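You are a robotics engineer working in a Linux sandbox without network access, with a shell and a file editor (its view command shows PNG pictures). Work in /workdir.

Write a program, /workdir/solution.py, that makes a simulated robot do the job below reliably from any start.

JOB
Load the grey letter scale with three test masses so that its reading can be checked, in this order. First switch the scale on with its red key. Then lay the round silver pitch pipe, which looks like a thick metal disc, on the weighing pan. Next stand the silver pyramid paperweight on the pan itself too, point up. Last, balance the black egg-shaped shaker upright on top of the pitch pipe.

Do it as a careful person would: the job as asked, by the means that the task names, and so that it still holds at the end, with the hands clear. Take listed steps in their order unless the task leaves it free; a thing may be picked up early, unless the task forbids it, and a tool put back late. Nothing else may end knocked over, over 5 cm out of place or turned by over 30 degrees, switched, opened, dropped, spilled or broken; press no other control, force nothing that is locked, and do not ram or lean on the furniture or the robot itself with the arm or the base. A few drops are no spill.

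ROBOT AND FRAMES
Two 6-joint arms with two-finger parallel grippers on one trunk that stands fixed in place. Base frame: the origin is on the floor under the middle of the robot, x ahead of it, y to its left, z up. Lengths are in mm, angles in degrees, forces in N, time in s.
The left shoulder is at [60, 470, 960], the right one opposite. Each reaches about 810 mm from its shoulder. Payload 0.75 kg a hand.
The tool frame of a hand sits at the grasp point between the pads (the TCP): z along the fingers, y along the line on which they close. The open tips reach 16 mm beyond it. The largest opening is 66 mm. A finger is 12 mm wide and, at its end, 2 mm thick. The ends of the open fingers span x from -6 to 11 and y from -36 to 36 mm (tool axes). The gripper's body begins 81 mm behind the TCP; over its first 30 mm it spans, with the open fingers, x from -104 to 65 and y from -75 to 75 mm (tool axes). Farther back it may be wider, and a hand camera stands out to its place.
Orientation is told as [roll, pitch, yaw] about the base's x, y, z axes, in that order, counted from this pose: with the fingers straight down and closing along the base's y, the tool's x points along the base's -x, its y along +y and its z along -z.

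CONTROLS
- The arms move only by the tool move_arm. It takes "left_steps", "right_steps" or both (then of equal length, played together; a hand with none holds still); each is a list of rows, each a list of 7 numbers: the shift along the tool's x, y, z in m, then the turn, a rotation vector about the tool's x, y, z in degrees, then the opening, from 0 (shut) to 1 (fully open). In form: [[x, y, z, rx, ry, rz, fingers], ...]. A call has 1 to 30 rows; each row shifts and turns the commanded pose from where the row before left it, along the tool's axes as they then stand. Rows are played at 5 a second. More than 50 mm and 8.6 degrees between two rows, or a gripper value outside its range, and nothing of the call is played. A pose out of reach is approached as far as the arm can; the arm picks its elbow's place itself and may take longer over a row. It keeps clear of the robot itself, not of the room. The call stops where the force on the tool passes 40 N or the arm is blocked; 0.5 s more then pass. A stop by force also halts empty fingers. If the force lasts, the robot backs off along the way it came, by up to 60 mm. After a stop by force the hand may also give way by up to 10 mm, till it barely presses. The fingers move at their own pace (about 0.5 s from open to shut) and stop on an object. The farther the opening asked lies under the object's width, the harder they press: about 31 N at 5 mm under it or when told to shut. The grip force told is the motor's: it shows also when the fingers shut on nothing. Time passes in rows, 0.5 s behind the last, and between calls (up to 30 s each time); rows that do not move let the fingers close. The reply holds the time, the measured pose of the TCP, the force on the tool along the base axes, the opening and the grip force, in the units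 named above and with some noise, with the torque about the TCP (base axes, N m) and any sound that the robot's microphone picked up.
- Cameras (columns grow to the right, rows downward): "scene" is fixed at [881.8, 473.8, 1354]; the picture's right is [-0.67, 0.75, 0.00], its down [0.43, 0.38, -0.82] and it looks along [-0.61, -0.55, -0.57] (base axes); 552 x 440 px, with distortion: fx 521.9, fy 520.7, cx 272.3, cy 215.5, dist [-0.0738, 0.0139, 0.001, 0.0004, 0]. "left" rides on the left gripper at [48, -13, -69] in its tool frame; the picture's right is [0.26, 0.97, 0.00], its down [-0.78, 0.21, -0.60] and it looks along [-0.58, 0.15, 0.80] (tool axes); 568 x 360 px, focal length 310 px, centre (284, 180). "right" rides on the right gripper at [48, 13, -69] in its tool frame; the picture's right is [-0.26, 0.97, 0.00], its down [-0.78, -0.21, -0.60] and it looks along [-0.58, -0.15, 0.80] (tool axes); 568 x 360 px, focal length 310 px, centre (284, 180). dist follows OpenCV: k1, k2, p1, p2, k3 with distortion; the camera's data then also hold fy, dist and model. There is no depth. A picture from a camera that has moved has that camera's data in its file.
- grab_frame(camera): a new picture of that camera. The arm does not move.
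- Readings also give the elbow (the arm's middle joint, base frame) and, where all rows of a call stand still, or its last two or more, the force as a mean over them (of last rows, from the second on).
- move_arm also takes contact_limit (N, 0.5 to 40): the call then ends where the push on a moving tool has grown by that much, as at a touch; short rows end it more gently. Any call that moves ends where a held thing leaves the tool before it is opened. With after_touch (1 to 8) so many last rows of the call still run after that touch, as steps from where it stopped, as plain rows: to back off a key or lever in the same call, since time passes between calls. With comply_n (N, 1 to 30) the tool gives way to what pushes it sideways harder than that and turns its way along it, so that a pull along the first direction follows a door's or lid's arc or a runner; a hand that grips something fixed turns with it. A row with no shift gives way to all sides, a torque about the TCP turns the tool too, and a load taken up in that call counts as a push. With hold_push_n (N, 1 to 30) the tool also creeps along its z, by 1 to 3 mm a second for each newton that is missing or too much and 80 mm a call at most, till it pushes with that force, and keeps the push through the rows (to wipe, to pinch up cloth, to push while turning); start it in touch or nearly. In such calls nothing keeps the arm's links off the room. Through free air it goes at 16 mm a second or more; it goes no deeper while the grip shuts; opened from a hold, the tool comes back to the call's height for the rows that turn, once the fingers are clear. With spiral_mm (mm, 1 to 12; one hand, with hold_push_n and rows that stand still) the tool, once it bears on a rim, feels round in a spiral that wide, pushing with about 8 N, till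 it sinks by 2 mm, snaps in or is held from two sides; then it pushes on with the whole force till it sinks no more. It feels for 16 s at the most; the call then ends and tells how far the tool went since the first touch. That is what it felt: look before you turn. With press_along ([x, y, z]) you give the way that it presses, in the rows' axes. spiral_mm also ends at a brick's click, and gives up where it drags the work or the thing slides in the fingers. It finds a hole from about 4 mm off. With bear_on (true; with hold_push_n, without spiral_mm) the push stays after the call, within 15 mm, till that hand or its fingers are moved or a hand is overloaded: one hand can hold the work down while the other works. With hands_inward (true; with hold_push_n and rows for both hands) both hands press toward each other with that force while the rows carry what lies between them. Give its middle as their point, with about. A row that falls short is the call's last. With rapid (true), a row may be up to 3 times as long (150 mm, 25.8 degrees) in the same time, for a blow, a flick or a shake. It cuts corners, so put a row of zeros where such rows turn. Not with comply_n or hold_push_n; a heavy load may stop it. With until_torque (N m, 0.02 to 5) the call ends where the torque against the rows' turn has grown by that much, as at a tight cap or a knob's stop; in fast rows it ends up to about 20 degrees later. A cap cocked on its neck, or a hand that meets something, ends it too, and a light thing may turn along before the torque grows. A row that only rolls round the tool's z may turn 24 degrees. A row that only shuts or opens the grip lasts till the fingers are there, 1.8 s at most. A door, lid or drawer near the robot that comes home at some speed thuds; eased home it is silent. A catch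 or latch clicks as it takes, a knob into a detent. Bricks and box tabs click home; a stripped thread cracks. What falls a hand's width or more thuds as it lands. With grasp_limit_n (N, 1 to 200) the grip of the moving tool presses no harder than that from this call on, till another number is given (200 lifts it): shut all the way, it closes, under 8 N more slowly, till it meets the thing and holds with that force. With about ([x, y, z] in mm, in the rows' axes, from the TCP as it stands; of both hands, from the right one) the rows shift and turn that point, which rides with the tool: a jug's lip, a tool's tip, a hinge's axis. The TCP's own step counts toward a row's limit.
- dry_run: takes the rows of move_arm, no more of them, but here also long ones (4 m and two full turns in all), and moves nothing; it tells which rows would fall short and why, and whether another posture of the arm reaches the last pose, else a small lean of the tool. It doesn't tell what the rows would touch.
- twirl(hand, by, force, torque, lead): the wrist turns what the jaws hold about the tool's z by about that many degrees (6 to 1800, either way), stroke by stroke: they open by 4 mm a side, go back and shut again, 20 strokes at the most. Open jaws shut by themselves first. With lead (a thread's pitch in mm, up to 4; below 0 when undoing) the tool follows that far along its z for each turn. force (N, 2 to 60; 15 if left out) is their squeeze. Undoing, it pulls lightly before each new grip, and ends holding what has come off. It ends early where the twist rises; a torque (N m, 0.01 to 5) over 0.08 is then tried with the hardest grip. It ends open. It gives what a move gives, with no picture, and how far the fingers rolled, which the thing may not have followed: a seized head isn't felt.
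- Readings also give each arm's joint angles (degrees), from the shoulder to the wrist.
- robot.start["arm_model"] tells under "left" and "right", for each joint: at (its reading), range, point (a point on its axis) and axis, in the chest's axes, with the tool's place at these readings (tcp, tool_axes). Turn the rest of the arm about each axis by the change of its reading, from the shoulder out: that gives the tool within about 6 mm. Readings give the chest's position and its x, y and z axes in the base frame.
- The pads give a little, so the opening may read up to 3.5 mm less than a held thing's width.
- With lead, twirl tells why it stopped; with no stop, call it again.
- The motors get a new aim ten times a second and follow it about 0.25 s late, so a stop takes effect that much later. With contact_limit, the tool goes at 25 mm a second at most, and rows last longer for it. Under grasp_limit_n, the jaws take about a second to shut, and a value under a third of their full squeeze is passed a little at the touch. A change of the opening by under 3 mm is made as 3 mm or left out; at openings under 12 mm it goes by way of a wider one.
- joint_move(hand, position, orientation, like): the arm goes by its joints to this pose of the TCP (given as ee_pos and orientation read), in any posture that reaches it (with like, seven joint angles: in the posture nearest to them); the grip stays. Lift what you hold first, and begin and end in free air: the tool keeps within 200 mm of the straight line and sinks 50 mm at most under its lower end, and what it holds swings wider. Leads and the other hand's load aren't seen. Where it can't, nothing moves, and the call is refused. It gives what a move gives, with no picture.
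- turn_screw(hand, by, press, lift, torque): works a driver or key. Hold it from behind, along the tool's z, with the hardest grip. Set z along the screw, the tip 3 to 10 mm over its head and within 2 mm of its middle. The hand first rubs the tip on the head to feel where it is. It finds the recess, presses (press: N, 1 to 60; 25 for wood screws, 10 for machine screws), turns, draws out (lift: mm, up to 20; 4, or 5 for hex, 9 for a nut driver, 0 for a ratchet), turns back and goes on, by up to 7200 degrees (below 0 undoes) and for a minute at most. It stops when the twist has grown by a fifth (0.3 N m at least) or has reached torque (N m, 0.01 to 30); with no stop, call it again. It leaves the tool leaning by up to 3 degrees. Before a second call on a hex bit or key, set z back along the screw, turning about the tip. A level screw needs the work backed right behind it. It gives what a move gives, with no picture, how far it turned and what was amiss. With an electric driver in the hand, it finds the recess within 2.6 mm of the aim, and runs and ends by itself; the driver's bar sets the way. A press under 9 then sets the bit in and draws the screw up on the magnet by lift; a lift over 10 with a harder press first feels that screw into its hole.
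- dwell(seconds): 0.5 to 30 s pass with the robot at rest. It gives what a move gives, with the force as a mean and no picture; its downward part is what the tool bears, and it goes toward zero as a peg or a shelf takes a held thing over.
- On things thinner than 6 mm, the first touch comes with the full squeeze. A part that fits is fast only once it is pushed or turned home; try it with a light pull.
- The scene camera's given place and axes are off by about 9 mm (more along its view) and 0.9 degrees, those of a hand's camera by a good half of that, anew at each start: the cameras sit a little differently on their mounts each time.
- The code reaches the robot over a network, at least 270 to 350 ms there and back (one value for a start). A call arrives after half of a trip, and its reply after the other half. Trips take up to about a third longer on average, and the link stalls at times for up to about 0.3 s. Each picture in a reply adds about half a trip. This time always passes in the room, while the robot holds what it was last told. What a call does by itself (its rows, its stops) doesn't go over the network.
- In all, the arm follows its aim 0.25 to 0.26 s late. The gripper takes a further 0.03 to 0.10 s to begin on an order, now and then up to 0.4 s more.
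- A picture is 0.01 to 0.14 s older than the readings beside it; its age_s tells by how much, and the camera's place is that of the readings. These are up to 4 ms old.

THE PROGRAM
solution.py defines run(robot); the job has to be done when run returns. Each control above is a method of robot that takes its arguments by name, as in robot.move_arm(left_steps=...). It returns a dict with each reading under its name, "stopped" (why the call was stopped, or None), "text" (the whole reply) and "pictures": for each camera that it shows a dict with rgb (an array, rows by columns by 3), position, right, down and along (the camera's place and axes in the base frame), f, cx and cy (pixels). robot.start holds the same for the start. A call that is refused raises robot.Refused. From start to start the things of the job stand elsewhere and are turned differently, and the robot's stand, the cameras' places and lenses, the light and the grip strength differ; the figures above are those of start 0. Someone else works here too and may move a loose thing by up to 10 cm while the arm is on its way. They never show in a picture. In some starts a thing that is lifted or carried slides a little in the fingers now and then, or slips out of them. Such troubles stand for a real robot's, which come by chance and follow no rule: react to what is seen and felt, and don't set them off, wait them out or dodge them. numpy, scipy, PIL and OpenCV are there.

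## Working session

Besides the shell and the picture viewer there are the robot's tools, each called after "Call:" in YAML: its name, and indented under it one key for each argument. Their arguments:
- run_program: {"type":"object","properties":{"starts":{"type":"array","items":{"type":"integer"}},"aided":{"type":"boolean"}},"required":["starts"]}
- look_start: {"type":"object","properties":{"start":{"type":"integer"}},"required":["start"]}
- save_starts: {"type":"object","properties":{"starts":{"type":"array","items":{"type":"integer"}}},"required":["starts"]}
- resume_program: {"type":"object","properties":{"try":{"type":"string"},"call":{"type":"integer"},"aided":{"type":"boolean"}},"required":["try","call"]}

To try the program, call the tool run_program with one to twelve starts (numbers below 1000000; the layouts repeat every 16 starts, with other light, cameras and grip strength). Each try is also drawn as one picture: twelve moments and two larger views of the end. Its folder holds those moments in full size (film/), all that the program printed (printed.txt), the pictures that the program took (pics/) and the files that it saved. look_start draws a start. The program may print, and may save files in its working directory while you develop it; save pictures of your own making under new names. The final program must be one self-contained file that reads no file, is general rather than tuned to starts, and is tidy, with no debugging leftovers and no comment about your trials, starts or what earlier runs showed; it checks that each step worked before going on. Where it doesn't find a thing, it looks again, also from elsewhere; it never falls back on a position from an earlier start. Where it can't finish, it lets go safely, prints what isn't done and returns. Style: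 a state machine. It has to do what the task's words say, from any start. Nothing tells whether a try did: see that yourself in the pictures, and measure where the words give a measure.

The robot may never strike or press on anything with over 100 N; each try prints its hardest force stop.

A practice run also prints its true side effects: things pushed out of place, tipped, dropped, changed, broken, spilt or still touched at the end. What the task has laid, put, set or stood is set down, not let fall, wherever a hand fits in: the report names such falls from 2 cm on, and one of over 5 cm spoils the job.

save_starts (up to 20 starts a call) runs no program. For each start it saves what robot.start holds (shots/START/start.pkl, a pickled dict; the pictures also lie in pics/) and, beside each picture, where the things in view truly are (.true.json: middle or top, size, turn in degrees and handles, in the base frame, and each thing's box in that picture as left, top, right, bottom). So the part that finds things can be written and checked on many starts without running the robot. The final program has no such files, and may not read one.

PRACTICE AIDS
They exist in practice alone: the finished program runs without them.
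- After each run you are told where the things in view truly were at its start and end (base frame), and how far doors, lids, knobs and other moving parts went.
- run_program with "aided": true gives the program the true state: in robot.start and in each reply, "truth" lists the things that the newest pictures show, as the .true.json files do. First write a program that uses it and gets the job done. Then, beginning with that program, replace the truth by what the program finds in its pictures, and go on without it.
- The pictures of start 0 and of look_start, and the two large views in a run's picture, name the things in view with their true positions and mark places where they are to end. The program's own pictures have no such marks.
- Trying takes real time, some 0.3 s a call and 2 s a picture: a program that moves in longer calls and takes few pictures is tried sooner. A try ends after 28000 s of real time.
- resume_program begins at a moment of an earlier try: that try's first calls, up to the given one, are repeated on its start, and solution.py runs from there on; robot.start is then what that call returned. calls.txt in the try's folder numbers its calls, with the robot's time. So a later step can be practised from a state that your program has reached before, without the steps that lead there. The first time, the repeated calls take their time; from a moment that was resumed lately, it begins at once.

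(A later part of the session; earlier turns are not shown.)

View /workdir/tmp/sc0.png

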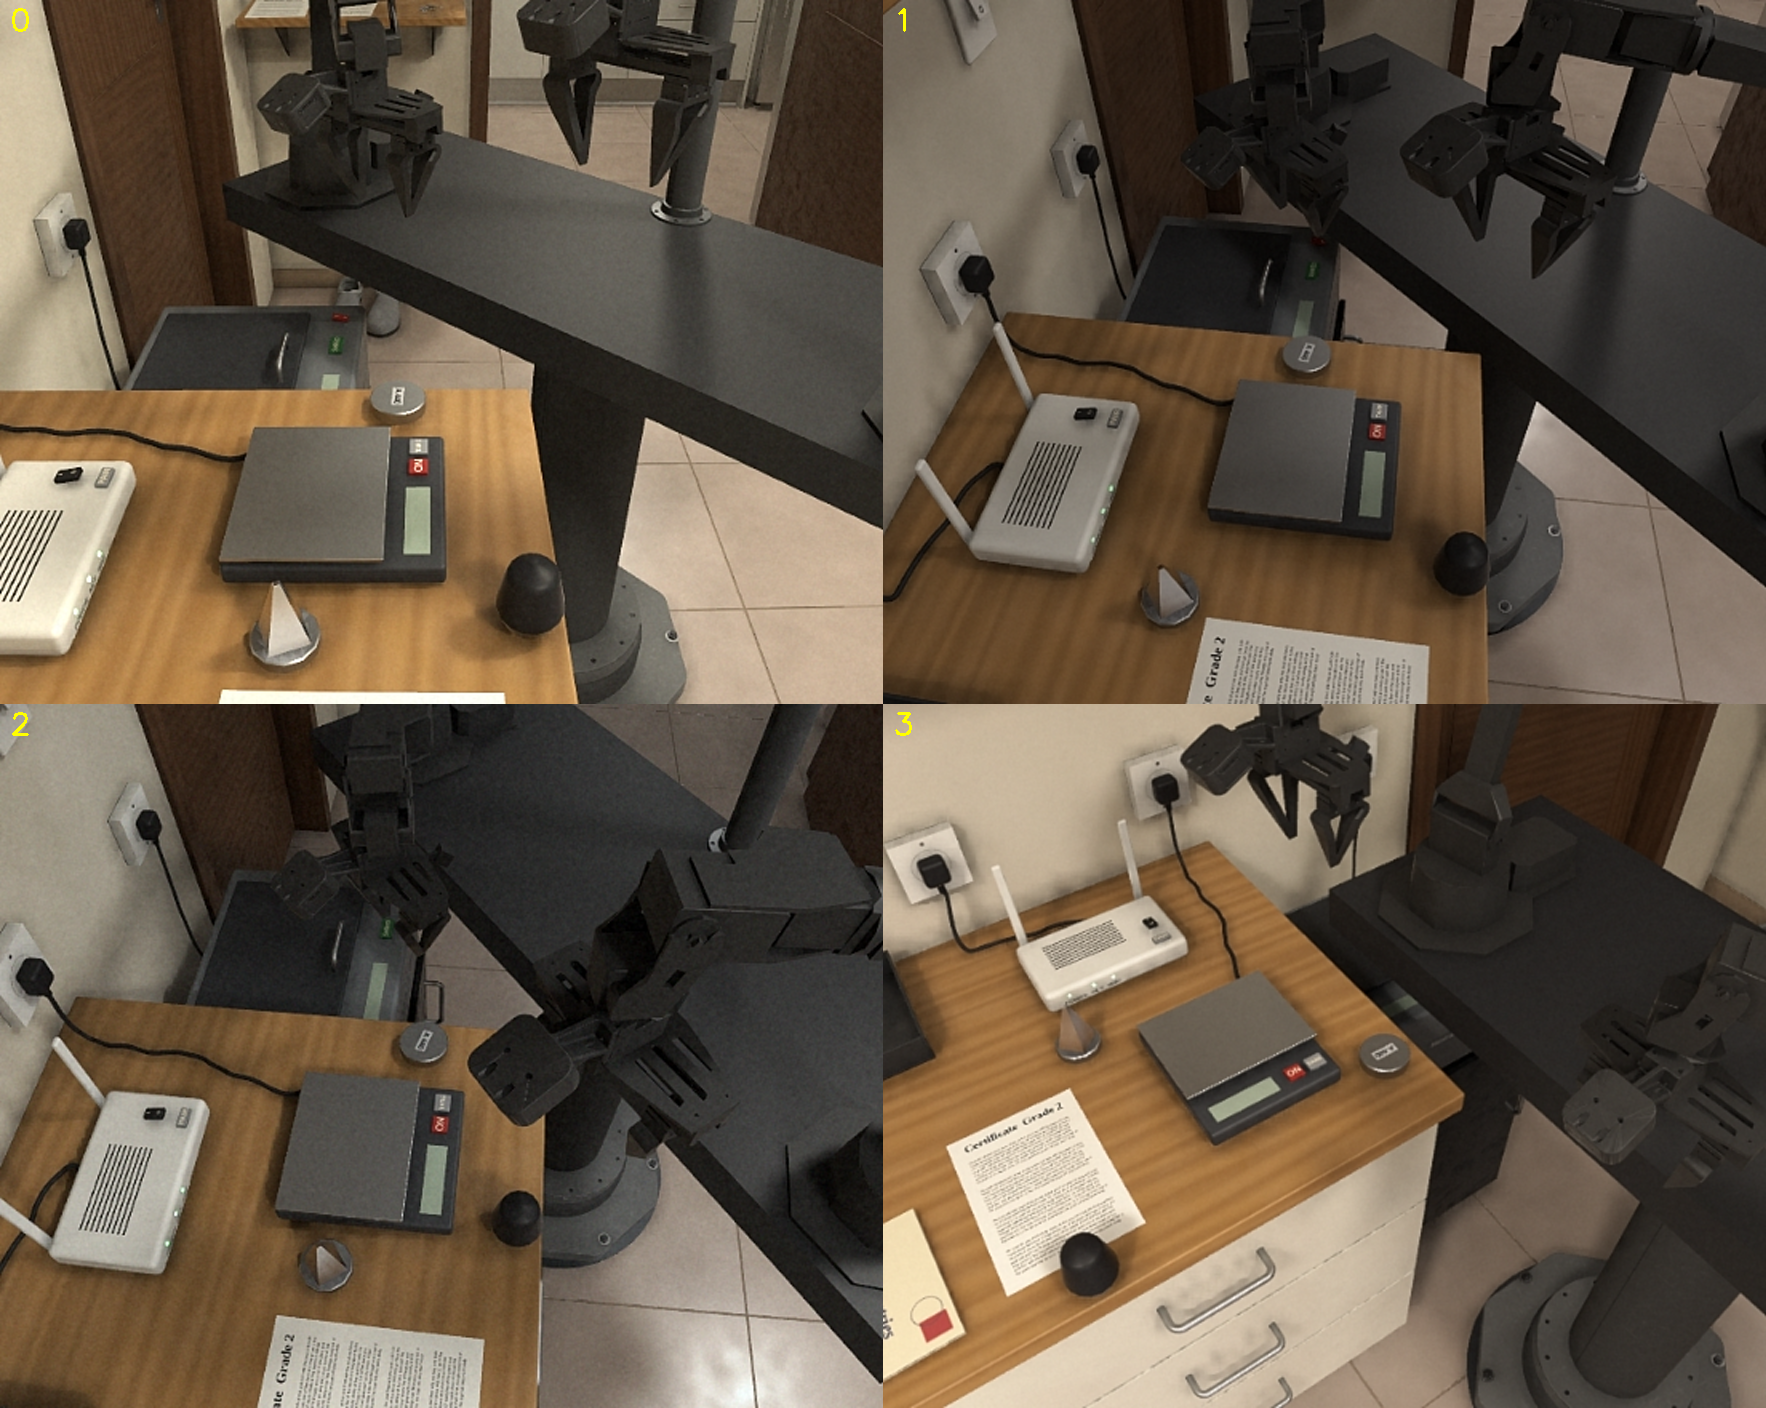

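View /workdir/tmp/sc1.png

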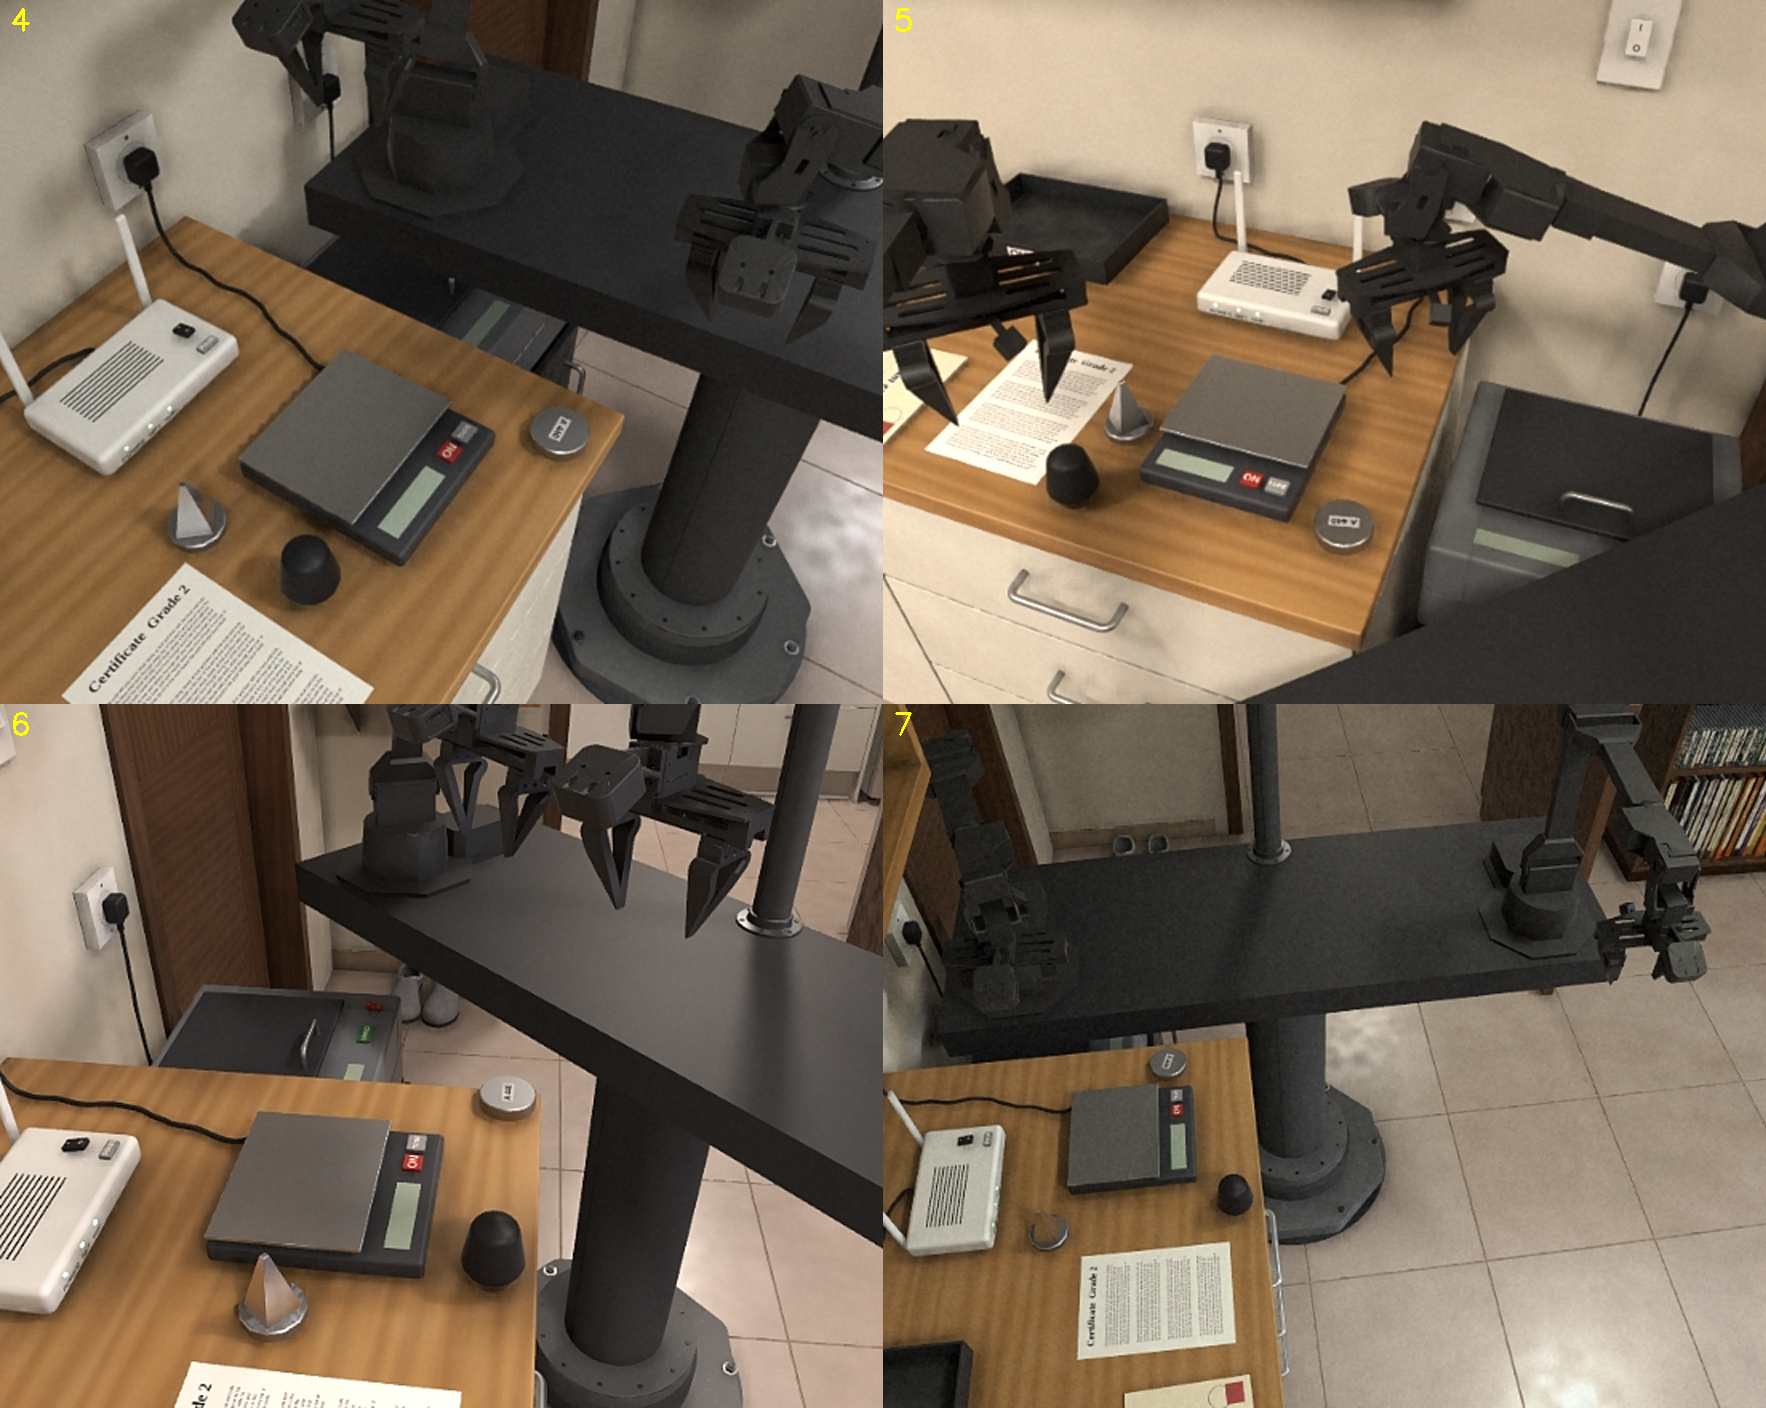

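View /workdir/tmp/sc2.png

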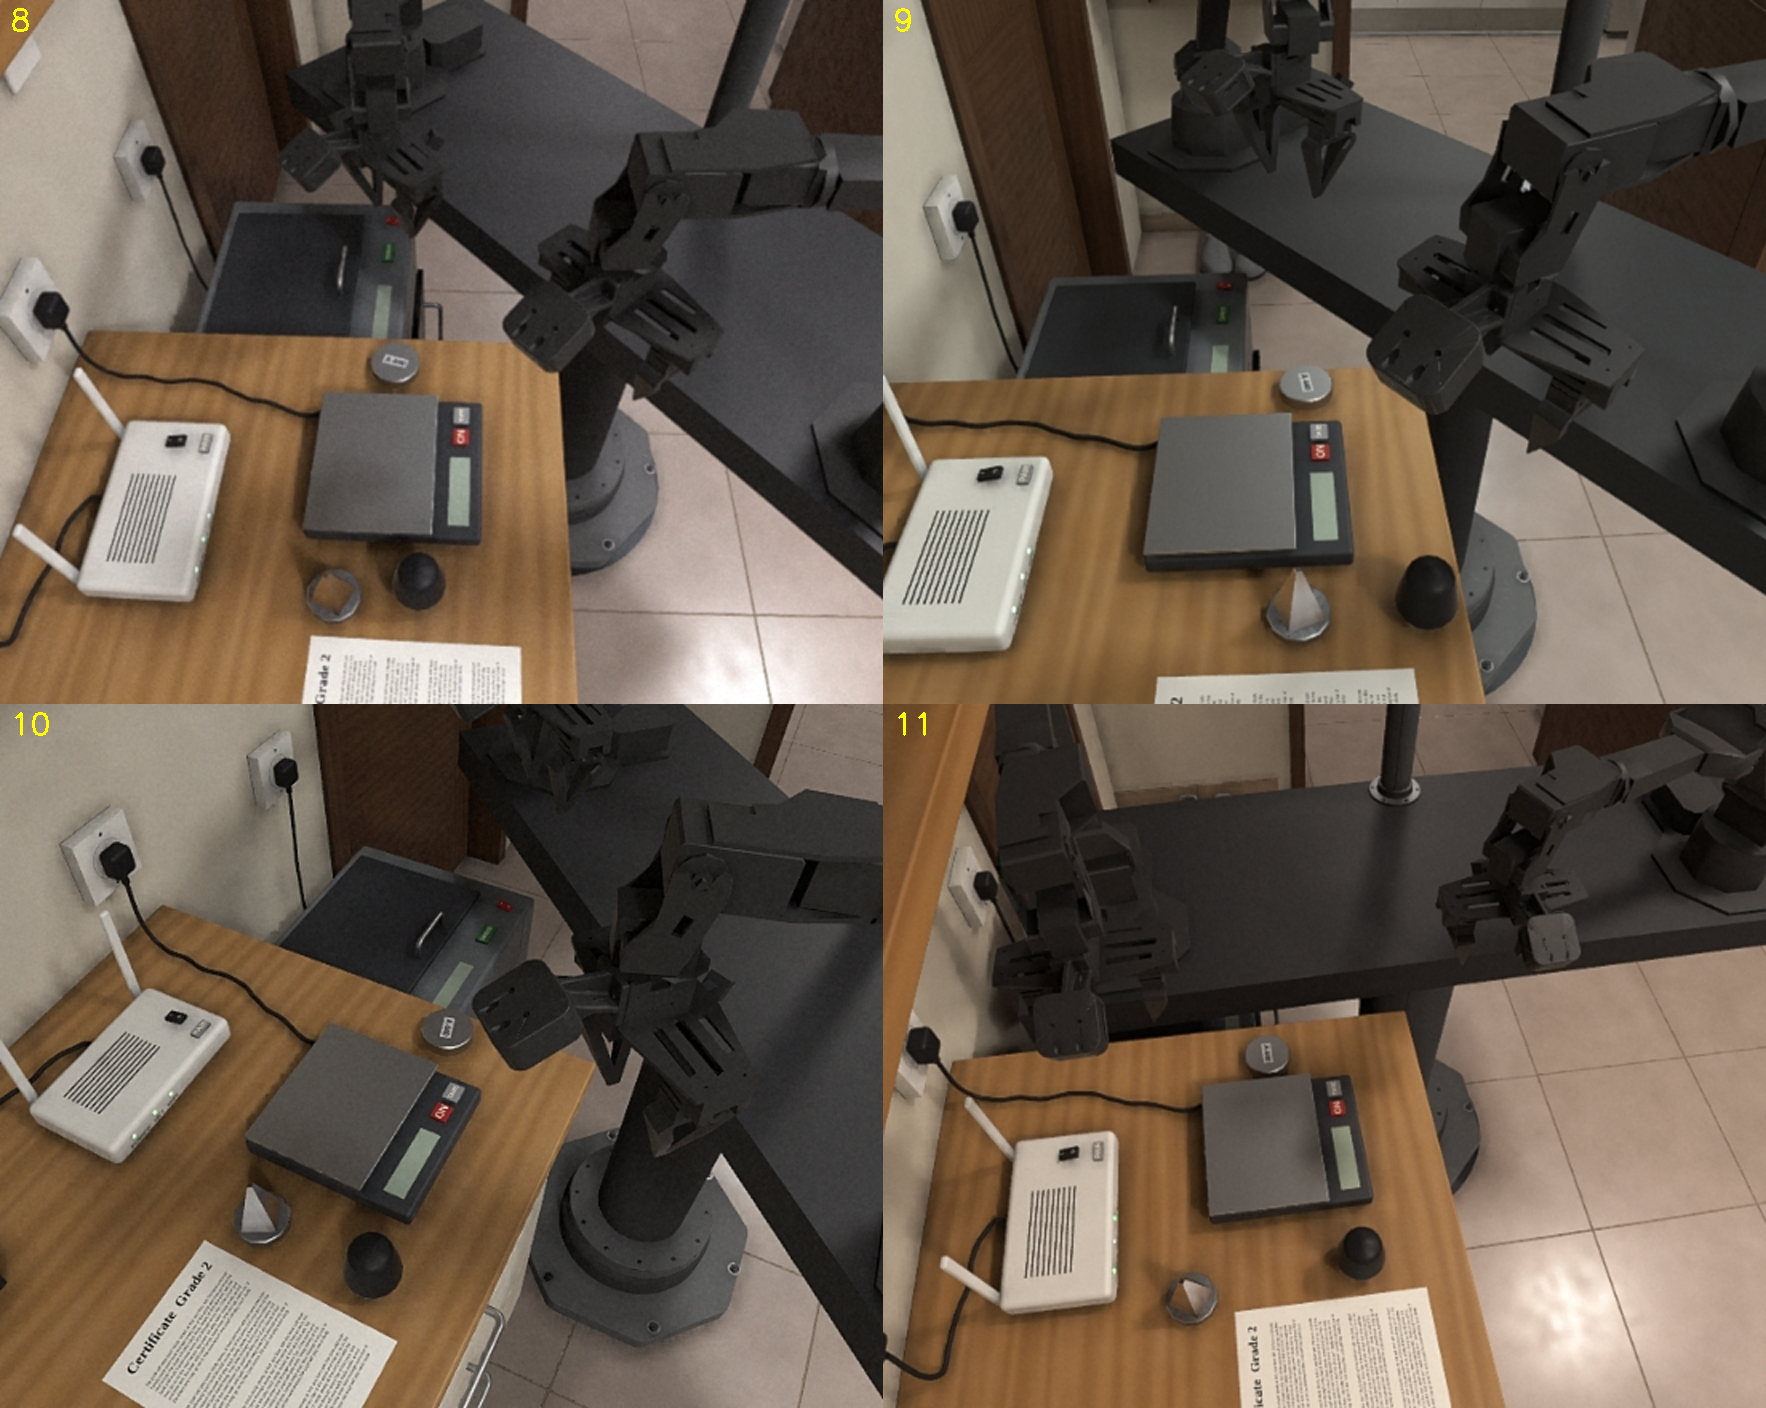

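View /workdir/tmp/sc3.png

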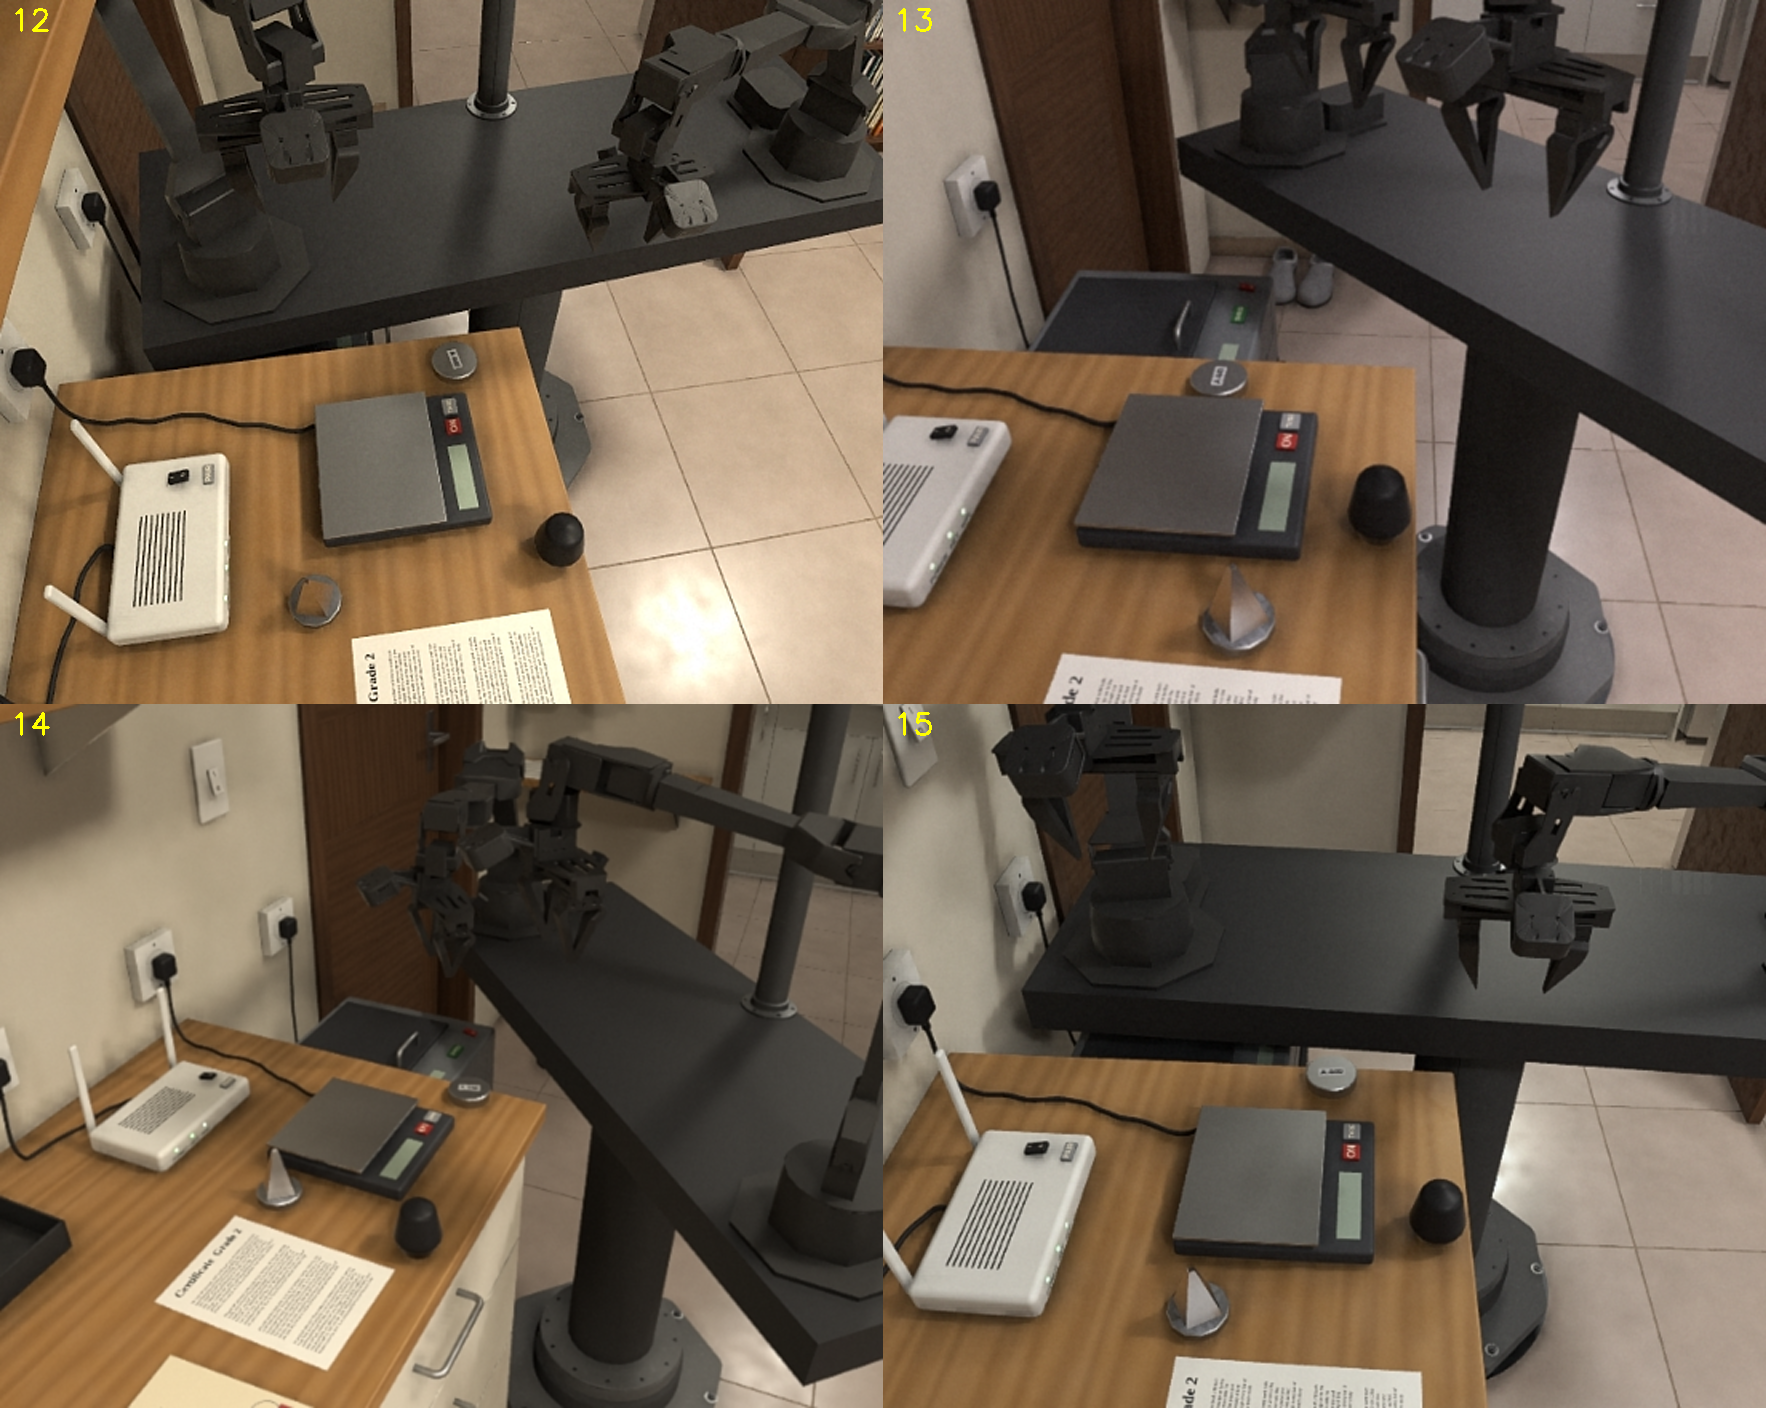

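```bash
cd /workdir && cat > tab.py <<'E'
import json,pickle,numpy as np,sys
for s in range(16):
    T={}
    for c in ('scene','left','right'):
        for t in json.load(open(f'shots/{s}/pics/000_{c}.true.json'))['things']:
            T.setdefault(t['name'],t)
    d=pickle.load(open(f'shots/{s}/start.pkl','rb'))
    print('==',s,'L',d['left_ee_pos'],d['left_orientation'],'R',d['right_ee_pos'],d['right_orientation'], 'chest',d['chest position'], d['arm_model']['left']['point'][1])
    print('   cam',d['pictures']['scene']['position'],d['pictures']['scene']['f'],[ (d['pictures'][h]['f'],d['pictures'][h]['rgb'].shape) for h in ('left','right')])
    pan=T['letter scale weighing pan']; a=np.radians(pan['yaw']); R=np.array([[np.cos(a),np.sin(a)],[-np.sin(a),np.cos(a)]])
    for n in ('letter scale weighing pan','letter scale power key','pitch pipe','pyramid paperweight','tall hand shaker'):
        t=T.get(n)
        c=np.array(t.get('centre',t.get('top')))
        print('   %-26s'%n,c,t.get('size'),t.get('yaw'),'dL %.0f dR %.0f'%(np.hypot(c[0]-60,c[1]-470),np.hypot(c[0]-60,c[1]+470)),'loc',np.round(R@(c[:2]-pan['top'][:2])))
E
python3 tab.py
```

```text
== 0 L [310.6, 171.1, 1118.2] [0.4, 0.3, -0.1] R [347.3, -70.2, 1024.8] [-0.7, 0.5, 0.1] chest [0.1, 0.2, 960.0] [60.0, 470.0, 0.0]
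   cam [ 881.8  473.8 1354. ] 521.9 [(309.7, (360, 568, 3)), (309.7, (360, 568, 3))]
   letter scale weighing pan  [542.  30. 837.] [166.0, 132.0] -138.0 dL 653 dR 694 loc [0. 0.]
   letter scale power key     [452.  77. 828.] None None dL 555 dR 673 loc [ 35. -95.]
   pitch pipe                 [378. -20. 812.] [60.0, 60.0, 16.0] 40.0 dL 584 dR 551 loc [155. -73.]
   pyramid paperweight        [653. 121. 840.] [56.0, 56.0, 72.0] -161.0 dL 688 dR 837 loc [-143.    7.]
   tall hand shaker           [509. 249. 838.] [55.0, 55.0, 68.0] -66.0 dL 500 dR 848 loc [-122. -185.]
== 1 L [305.5, 179.8, 1085.0] [0.5, 0.4, -0.1] R [348.0, -62.6, 982.9] [-0.7, 0.5, 0.1] chest [-0.1, -0.0, 959.8] [60.0, 470.0, 0.0]
   cam [ 745.6  474.9 1497.6] 477.0 [(309.7, (360, 568, 3)), (309.7, (360, 568, 3))]
   letter scale weighing pan  [482.  86. 833.] [166.0, 132.0] -135.0 dL 571 dR 698 loc [0. 0.]
   letter scale power key     [391. 128. 824.] None None dL 476 dR 683 loc [ 35. -94.]
   pitch pipe                 [375. -19. 808.] [60.0, 60.0, 16.0] 35.0 dL 582 dR 550 loc [150.  -1.]
   pyramid paperweight        [666. 148. 836.] [56.0, 56.0, 72.0] -142.0 dL 686 dR 866 loc [-174.   86.]
   tall hand shaker           [432. 300. 834.] [55.0, 55.0, 68.0] -85.0 dL 409 dR 855 loc [-116. -187.]
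== 2 L [373.2, 304.8, 1097.4] [0.3, 0.5, -0.1] R [353.5, -18.1, 981.2] [-0.7, 0.4, 0.0] chest [0.1, -0.0, 960.0] [60.0, 470.0, 0.0]
   cam [ 603.5  432.7 1569.4] 466.8 [(309.7, (360, 568, 3)), (309.7, (360, 568, 3))]
   letter scale weighing pan  [496.  97. 831.] [166.0, 132.0] -129.0 dL 574 dR 715 loc [0. 0.]
   letter scale power key     [400. 130. 822.] None None dL 481 dR 690 loc [ 35. -95.]
   pitch pipe                 [350.  20. 806.] [60.0, 60.0, 16.0] 36.0 dL 535 dR 569 loc [152. -65.]
   pyramid paperweight        [584. 194. 834.] [56.0, 56.0, 72.0] -48.0 dL 592 dR 846 loc [-131.    7.]
   tall hand shaker           [395. 268. 832.] [55.0, 55.0, 68.0] 170.0 dL 391 dR 810 loc [ -69. -186.]
== 3 L [289.6, -11.8, 982.0] [0.8, 0.4, -0.2] R [329.4, -422.6, 1074.5] [-0.2, 0.6, 0.0] chest [0.1, 0.2, 960.1] [60.0, 470.0, 0.0]
   cam [ 710.6  145.5 1535.2] 503.2 [(309.7, (360, 568, 3)), (309.7, (360, 568, 3))]
   letter scale weighing pan  [ 430. -459.  833.] [166.0, 132.0] 178.0 dL 1000 dR 370 loc [0. 0.]
   letter scale power key     [ 398. -363.  824.] None None dL 899 dR 355 loc [ 35. -95.]
   pitch pipe                 [ 291. -332.  808.] [60.0, 60.0, 16.0] -2.0 dL 835 dR 269 loc [ 143. -122.]
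   pyramid paperweight        [ 577. -567.  836.] [56.0, 56.0, 72.0] 87.0 dL 1159 dR 526 loc [-151.  103.]
   tall hand shaker           [ 691. -276.  834.] [55.0, 55.0, 68.0] -2.0 dL 977 dR 660 loc [-254. -192.]
== 4 L [287.4, -39.8, 975.6] [0.9, 0.3, -0.1] R [305.3, -434.5, 1074.0] [-0.1, 0.5, 0.1] chest [0.2, -0.0, 960.0] [60.0, 470.0, 0.0]
   cam [ 897.4  -11.7 1502.9] 552.1 [(309.7, (360, 568, 3)), (309.7, (360, 568, 3))]
   letter scale weighing pan  [ 472. -343.  827.] [166.0, 132.0] 177.0 dL 911 dR 431 loc [0. 0.]
   letter scale power key     [ 442. -247.  818.] None None dL 812 dR 442 loc [ 35. -94.]
   pitch pipe                 [ 357. -167.  802.] [60.0, 60.0, 16.0] 0.0 dL 703 dR 424 loc [ 124. -170.]
   pyramid paperweight        [ 619. -416.  830.] [56.0, 56.0, 72.0] -97.0 dL 1048 dR 562 loc [-151.   65.]
   tall hand shaker           [ 617. -289.  828.] [55.0, 55.0, 68.0] 44.0 dL 941 dR 586 loc [-142.  -62.]
== 5 L [367.6, 359.9, 1053.4] [0.3, 0.5, 0.0] R [353.7, -4.9, 991.3] [-0.8, 0.6, 0.1] chest [-0.1, -0.2, 960.0] [60.0, 470.0, 0.0]
   cam [-151.   325.4 1477.4] 527.1 [(309.7, (360, 568, 3)), (309.7, (360, 568, 3))]
   letter scale weighing pan  [493. 113. 842.] [166.0, 132.0] -133.0 dL 561 dR 726 loc [0. 0.]
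   letter scale power key     [399. 153. 833.] None None dL 464 dR 709 loc [ 35. -96.]
   pitch pipe                 [318.  87. 817.] [60.0, 60.0, 16.0] 60.0 dL 462 dR 614 loc [ 138. -110.]
   pyramid paperweight        [547. 245. 845.] [56.0, 56.0, 72.0] -125.0 dL 536 dR 865 loc [-133.  -51.]
   tall hand shaker           [472. 322. 843.] [55.0, 55.0, 68.0] -134.0 dL 438 dR 893 loc [-139. -158.]
== 6 L [315.3, 163.6, 1083.3] [0.6, 0.4, 0.0] R [278.9, -79.2, 1073.6] [-0.6, 0.5, 0.1] chest [-0.1, 0.0, 959.8] [60.0, 470.0, 0.0]
   cam [ 844.   518.1 1377.4] 552.1 [(309.7, (360, 568, 3)), (309.7, (360, 568, 3))]
   letter scale weighing pan  [560.   1. 833.] [166.0, 132.0] -137.0 dL 686 dR 687 loc [0. 0.]
   letter scale power key     [470.  47. 824.] None None dL 589 dR 660 loc [ 34. -95.]
   pitch pipe                 [318.  20. 808.] [60.0, 60.0, 16.0] -138.0 dL 519 dR 554 loc [ 164. -179.]
   pyramid paperweight        [655.  94. 836.] [56.0, 56.0, 72.0] -133.0 dL 704 dR 820 loc [-133.   -3.]
   tall hand shaker           [492. 180. 834.] [55.0, 55.0, 68.0] -106.0 dL 520 dR 780 loc [ -72. -177.]
== 7 L [395.0, 469.6, 1035.9] [0.1, 0.6, 0.0] R [346.9, -385.2, 1078.6] [0.0, 0.5, 0.0] chest [-0.1, 0.1, 959.9] [60.0, 470.0, 0.0]
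   cam [1176.1 -115.2 1941.4] 540.9 [(309.7, (360, 568, 3)), (309.7, (360, 568, 3))]
   letter scale weighing pan  [ 416. -308.  831.] [166.0, 132.0] 179.0 dL 856 dR 391 loc [0. 0.]
   letter scale power key     [ 383. -213.  822.] None None dL 756 dR 413 loc [ 35. -94.]
   pitch pipe                 [ 278. -223.  806.] [60.0, 60.0, 16.0] -19.0 dL 726 dR 329 loc [139. -83.]
   pyramid paperweight        [ 558. -408.  834.] [56.0, 56.0, 72.0] -56.0 dL 1009 dR 502 loc [-144.   98.]
   tall hand shaker           [ 549. -138.  832.] [55.0, 55.0, 68.0] 89.0 dL 780 dR 591 loc [-130. -172.]
== 8 L [349.8, 229.7, 1046.0] [0.4, 0.6, 0.0] R [340.3, -96.7, 979.8] [-0.7, 0.4, 0.0] chest [0.0, 0.1, 959.8] [60.0, 470.0, 0.0]
   cam [ 680.8  409.  1539.1] 454.6 [(309.7, (360, 568, 3)), (309.7, (360, 568, 3))]
   letter scale weighing pan  [502.  73. 829.] [166.0, 132.0] -133.0 dL 594 dR 700 loc [0. 0.]
   letter scale power key     [409. 112. 820.] None None dL 500 dR 679 loc [ 35. -95.]
   pitch pipe                 [396. -24. 804.] [60.0, 60.0, 16.0] 122.0 dL 597 dR 558 loc [143. -11.]
   pyramid paperweight        [623. 159. 832.] [56.0, 56.0, 72.0] -115.0 dL 643 dR 844 loc [-145.   30.]
   tall hand shaker           [551. 209. 830.] [55.0, 55.0, 68.0] 69.0 dL 556 dR 838 loc [-133.  -57.]
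== 9 L [421.4, 338.2, 1045.8] [0.2, 0.6, 0.0] R [289.8, -11.6, 1043.5] [-0.7, 0.4, 0.2] chest [0.1, -0.1, 960.1] [60.0, 470.0, 0.0]
   cam [ 761.3  539.9 1425.7] 506.3 [(309.7, (360, 568, 3)), (309.7, (360, 568, 3))]
   letter scale weighing pan  [487. 105. 833.] [166.0, 132.0] -130.0 dL 562 dR 716 loc [0. 0.]
   letter scale power key     [392. 140. 824.] None None dL 468 dR 694 loc [ 34. -95.]
   pitch pipe                 [326.  46. 808.] [60.0, 60.0, 16.0] 58.0 dL 501 dR 581 loc [149. -85.]
   pyramid paperweight        [522. 252. 836.] [56.0, 56.0, 72.0] 26.0 dL 511 dR 857 loc [-135.  -68.]
   tall hand shaker           [439. 323. 834.] [55.0, 55.0, 68.0] -88.0 dL 407 dR 879 loc [-136. -177.]
== 10 L [389.3, 298.8, 1064.3] [0.4, 0.6, -0.1] R [277.7, -84.2, 1059.0] [-0.5, 0.2, 0.0] chest [0.0, -0.0, 960.0] [60.0, 470.0, 0.0]
   cam [ 627.   550.2 1506.7] 486.0 [(309.7, (360, 568, 3)), (309.7, (360, 568, 3))]
   letter scale weighing pan  [555.  73. 841.] [166.0, 132.0] -136.0 dL 635 dR 735 loc [0. 0.]
   letter scale power key     [464. 117. 832.] None None dL 536 dR 713 loc [ 35. -95.]
   pitch pipe                 [416.   3. 816.] [60.0, 60.0, 16.0] 59.0 dL 587 dR 592 loc [149. -46.]
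   pyramid paperweight        [664. 166. 844.] [56.0, 56.0, 72.0] 117.0 dL 676 dR 877 loc [-143.    9.]
   tall hand shaker           [579. 256. 842.] [55.0, 55.0, 68.0] -13.0 dL 561 dR 892 loc [-144. -115.]
== 11 L [288.8, -19.4, 975.9] [0.8, 0.5, -0.1] R [362.0, -430.2, 1039.3] [-0.2, 0.7, 0.0] chest [-0.1, -0.0, 959.9] [60.0, 470.0, 0.0]
   cam [ 783.1 -316.  1570.4] 438.5 [(309.7, (360, 568, 3)), (309.7, (360, 568, 3))]
   letter scale weighing pan  [ 407. -307.  827.] [166.0, 132.0] 178.0 dL 851 dR 383 loc [0. 0.]
   letter scale power key     [ 375. -210.  818.] None None dL 749 dR 408 loc [ 35. -96.]
   pitch pipe                 [ 274. -284.  802.] [60.0, 60.0, 16.0] -1.0 dL 784 dR 284 loc [134. -18.]
   pyramid paperweight        [ 569. -406.  830.] [56.0, 56.0, 72.0] 102.0 dL 1013 dR 513 loc [-165.   93.]
   tall hand shaker           [ 558. -219.  828.] [55.0, 55.0, 68.0] 69.0 dL 850 dR 558 loc [-148.  -93.]
== 12 L [289.4, -3.5, 989.8] [0.8, 0.4, -0.1] R [252.0, -366.8, 1109.3] [-0.1, 0.3, 0.1] chest [0.1, 0.1, 959.9] [60.0, 470.0, 0.0]
   cam [ 785.8 -369.9 1571.9] 436.0 [(309.7, (360, 568, 3)), (309.7, (360, 568, 3))]
   letter scale weighing pan  [ 414. -342.  840.] [166.0, 132.0] 174.0 dL 886 dR 376 loc [0. 0.]
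   letter scale power key     [ 390. -244.  831.] None None dL 787 dR 400 loc [ 34. -95.]
   pitch pipe                 [ 290. -212.  815.] [60.0, 60.0, 16.0] 1.0 dL 720 dR 346 loc [ 137. -116.]
   pyramid paperweight        [ 546. -440.  843.] [56.0, 56.0, 72.0] -157.0 dL 1032 dR 487 loc [-142.   84.]
   tall hand shaker           [ 558. -172.  841.] [55.0, 55.0, 68.0] -173.0 dL 813 dR 580 loc [-125. -184.]
== 13 L [309.8, 172.4, 1067.1] [0.5, 0.4, -0.1] R [273.6, -97.1, 1066.8] [-0.6, 0.3, 0.0] chest [-0.1, 0.0, 960.0] [60.0, 470.0, 0.0]
   cam [ 802.6  528.8 1343.9] 515.9 [(309.7, (360, 568, 3)), (309.7, (360, 568, 3))]
   letter scale weighing pan  [561.  30. 828.] [166.0, 132.0] -134.0 dL 667 dR 708 loc [0. 0.]
   letter scale power key     [468.  72. 819.] None None dL 570 dR 678 loc [ 34. -96.]
   pitch pipe                 [455. -61. 803.] [60.0, 60.0, 16.0] -135.0 dL 662 dR 569 loc [139. -13.]
   pyramid paperweight        [608. 193. 831.] [56.0, 56.0, 72.0] 41.0 dL 614 dR 860 loc [-150.  -79.]
   tall hand shaker           [460. 189. 829.] [55.0, 55.0, 68.0] -156.0 dL 489 dR 771 loc [ -44. -183.]
== 14 L [291.3, 201.6, 1108.6] [0.4, 0.4, -0.1] R [352.3, -33.3, 990.5] [-0.8, 0.4, 0.0] chest [-0.1, -0.2, 960.2] [60.0, 470.0, 0.0]
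   cam [ 703.9 1022.2 1506.4] 552.1 [(309.7, (360, 568, 3)), (309.7, (360, 568, 3))]
   letter scale weighing pan  [526. 103. 840.] [166.0, 132.0] -132.0 dL 593 dR 739 loc [0. 0.]
   letter scale power key     [432. 141. 831.] None None dL 497 dR 715 loc [ 35. -95.]
   pitch pipe                 [337.  57. 815.] [60.0, 60.0, 16.0] 158.0 dL 497 dR 595 loc [ 161. -110.]
   pyramid paperweight        [630. 189. 843.] [56.0, 56.0, 72.0] -136.0 dL 636 dR 871 loc [-134.   20.]
   tall hand shaker           [496. 325. 841.] [55.0, 55.0, 68.0] -110.0 dL 459 dR 907 loc [-145. -171.]
== 15 L [289.0, -18.9, 981.7] [0.8, 0.3, -0.1] R [306.8, -399.7, 1113.3] [-0.2, 0.5, 0.0] chest [-0.2, -0.2, 960.1] [60.0, 470.0, 0.0]
   cam [ 920.2 -143.4 1441.6] 494.3 [(309.7, (360, 568, 3)), (309.7, (360, 568, 3))]
   letter scale weighing pan  [ 433. -260.  832.] [166.0, 132.0] -178.0 dL 820 dR 428 loc [0. 0.]
   letter scale power key     [ 394. -167.  823.] None None dL 719 dR 451 loc [ 36. -94.]
   pitch pipe                 [ 266. -197.  807.] [60.0, 60.0, 16.0] 99.0 dL 698 dR 342 loc [165. -69.]
   pyramid paperweight        [ 578. -290.  835.] [56.0, 56.0, 72.0] -13.0 dL 920 dR 548 loc [-144.   35.]
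   tall hand shaker           [467. -78. 833.] [55.0, 55.0, 68.0] 14.0 dL 683 dR 565 loc [ -40. -181.]
```

```bash
cd /workdir && python3 -c "
import cv2, numpy as np
ims=[]
for s,h in ((1,'left'),(1,'right'),(4,'left'),(12,'right')):
    im=cv2.imread(f'shots/{s}/pics/000_{h}.png')
    im=cv2.resize(im,None,fx=1.5,fy=1.5,interpolation=cv2.INTER_CUBIC)
    cv2.putText(im,str(s)+h,(10,30),0,1,(0,255,255),2)
    ims.append(im)
cv2.imwrite(f'tmp/a.png',np.vstack([np.hstack(ims[:2]),np.hstack(ims[2:])]))
"; python3 - <<'E'
import json
T={}
for s in (0,):
  for c in ('scene','left','right'):
    for t in json.load(open(f'/workdir/shots/{s}/pics/000_{c}.true.json'))['things']:
        T.setdefault(t['name'],t)
for n,t in T.items(): print(n,t.get('centre'),t.get('size'),t.get('yaw'))
E
```

```text
letter scale power key [452.0, 77.0, 828.0] None None
pitch pipe [378.0, -20.0, 812.0] [60.0, 60.0, 16.0] 40.0
letter scale weighing pan None [166.0, 132.0] -138.0
pyramid paperweight [653.0, 121.0, 840.0] [56.0, 56.0, 72.0] -161.0
tall hand shaker [509.0, 249.0, 838.0] [55.0, 55.0, 68.0] -66.0
letter scale tare key [431.0, 59.0, 828.0] None None
letter scale pan [542.0, 30.0, 835.0] None None
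letter scale [525.0, 49.0, 815.0] [170.0, 190.0, 22.0] -138.0
internet router pairing key [663.0, -119.0, 838.0] None None
letter scale cord [632.0, -226.0, 820.0] None None
internet router power switch [685.0, -144.0, 841.0] None None
paper shredder start key [227.0, -293.0, 686.0] None None
internet router right aerial [724.0, -209.0, 886.0] None None
```

View /workdir/tmp/a.png

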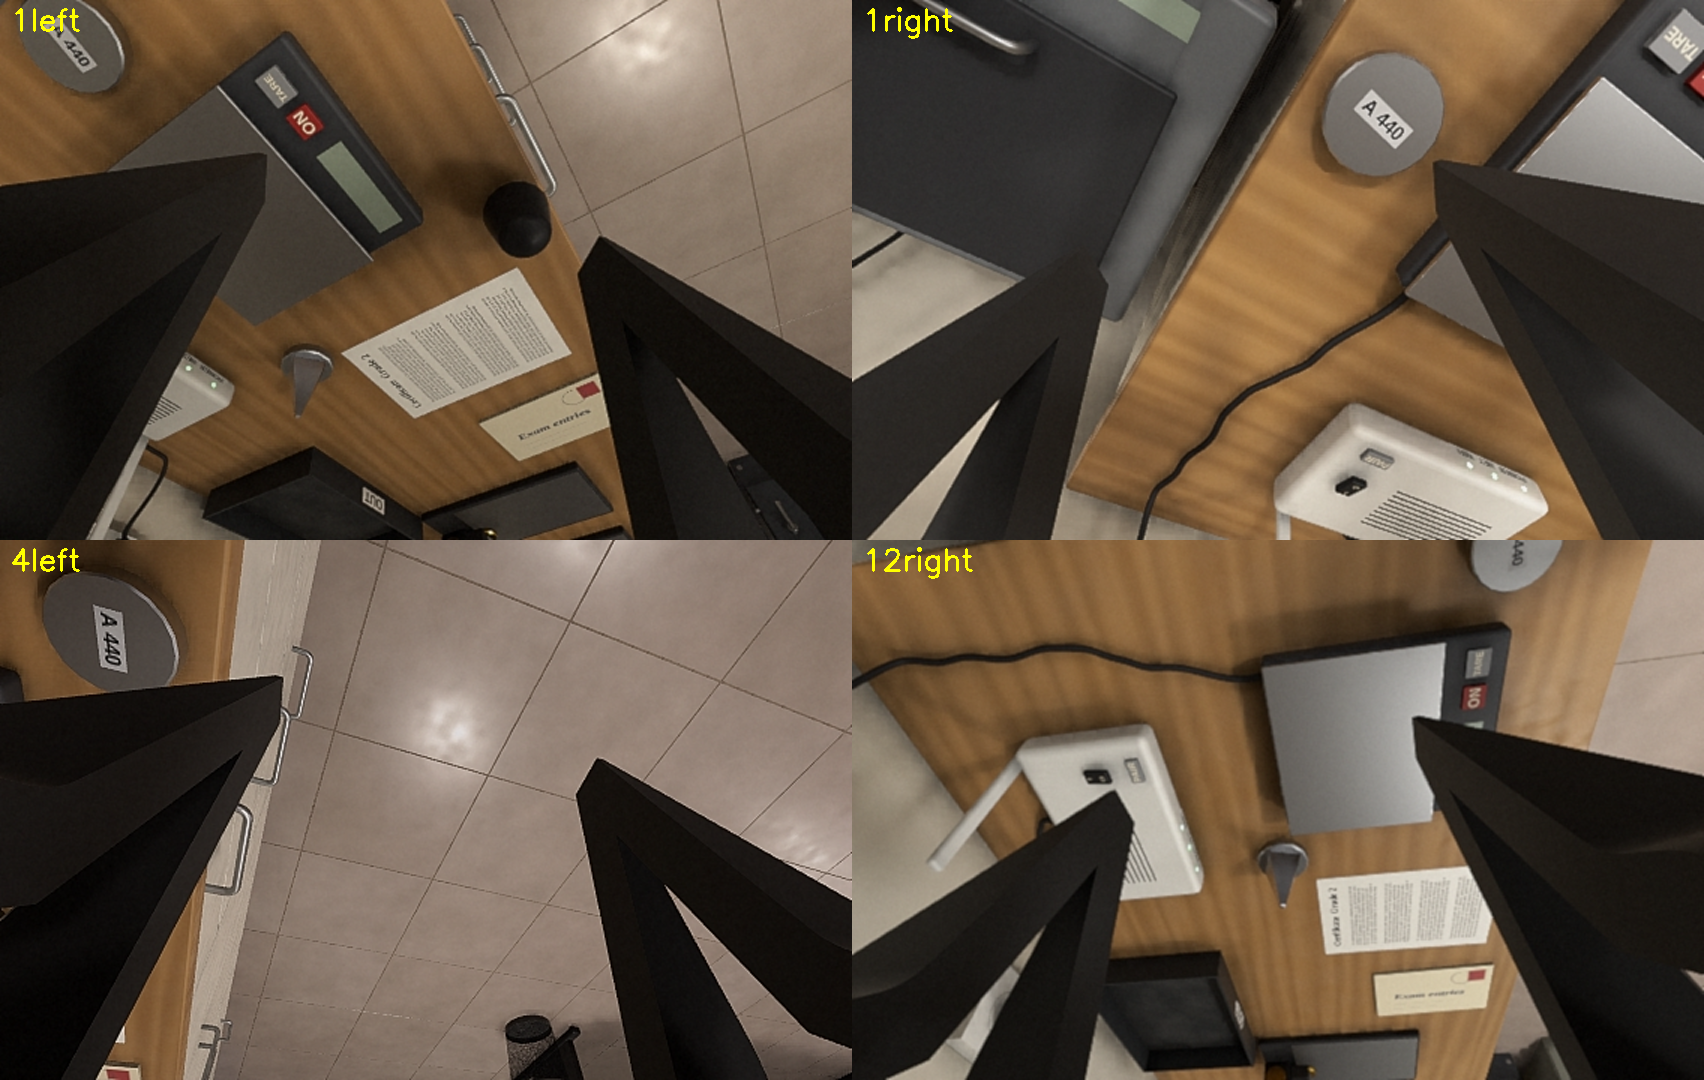

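```bash
cd /workdir && cat > solution.py <<'E'
import numpy as np, pickle, time
from scipy.spatial.transform import Rotation as Rot
R0=np.diag([-1.,1,-1])
def pose(r,h):
    return np.array(r[h+'_ee_pos']), Rot.from_euler('xyz',r[h+'_orientation'],degrees=True).as_matrix()@R0
def run(robot):
    log=[('start',{},robot.start)]
    def call(n,**k):
        r=getattr(robot,n)(**k); log.append((n,k,r))
        print(n, 'pics',list(r.get('pictures',{})), r.get('time'), r.get('left_ee_pos'), r.get('left_orientation'), r.get('left_force'), r.get('left_finger_gap'), r.get('stopped'))
        return r
    r=call('move_arm',left_steps=[[0,0,0,0,0,0,1]]*2); print(r['text']); print(r.keys())
    for i in range(2): r=call('move_arm',left_steps=[[0,0,0,0,0,0,1]])
    r=call('move_arm',left_steps=[[-.025,0,0,0,0,0,1]]*4)
    r=call('move_arm',left_steps=[[0,0,0,0,0,0,1]])
    r=call('move_arm',left_steps=[[0,0,.025,0,0,0,1]]*4)
    r=call('move_arm',left_steps=[[0,0,0,0,0,0,1]])
    for ax in range(3):
        for sg in (1,-1):
            for i in range(5):
                row=[0,0,0,0,0,0,1]; row[ax]=sg*.002
                r=call('move_arm',left_steps=[row])
    r=call('grab_frame',camera='left'); print(r['text']); print(r.keys())
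    r=call('move_arm',left_steps=[[0,0,0,0,0,0,.5]])
    r=call('grab_frame',camera='left')
    r=call('move_arm',left_steps=[[0,0,0,0,0,0,0]])
    r=call('grab_frame',camera='left')
    r=call('dwell',seconds=0.5); print(r['text'])
    r=call('dry_run',left_steps=[[-.5,0,0,0,0,0,0]]); print(r)
    pickle.dump(log,open('log.pkl','wb'))
E
```

```text
(no output)
```

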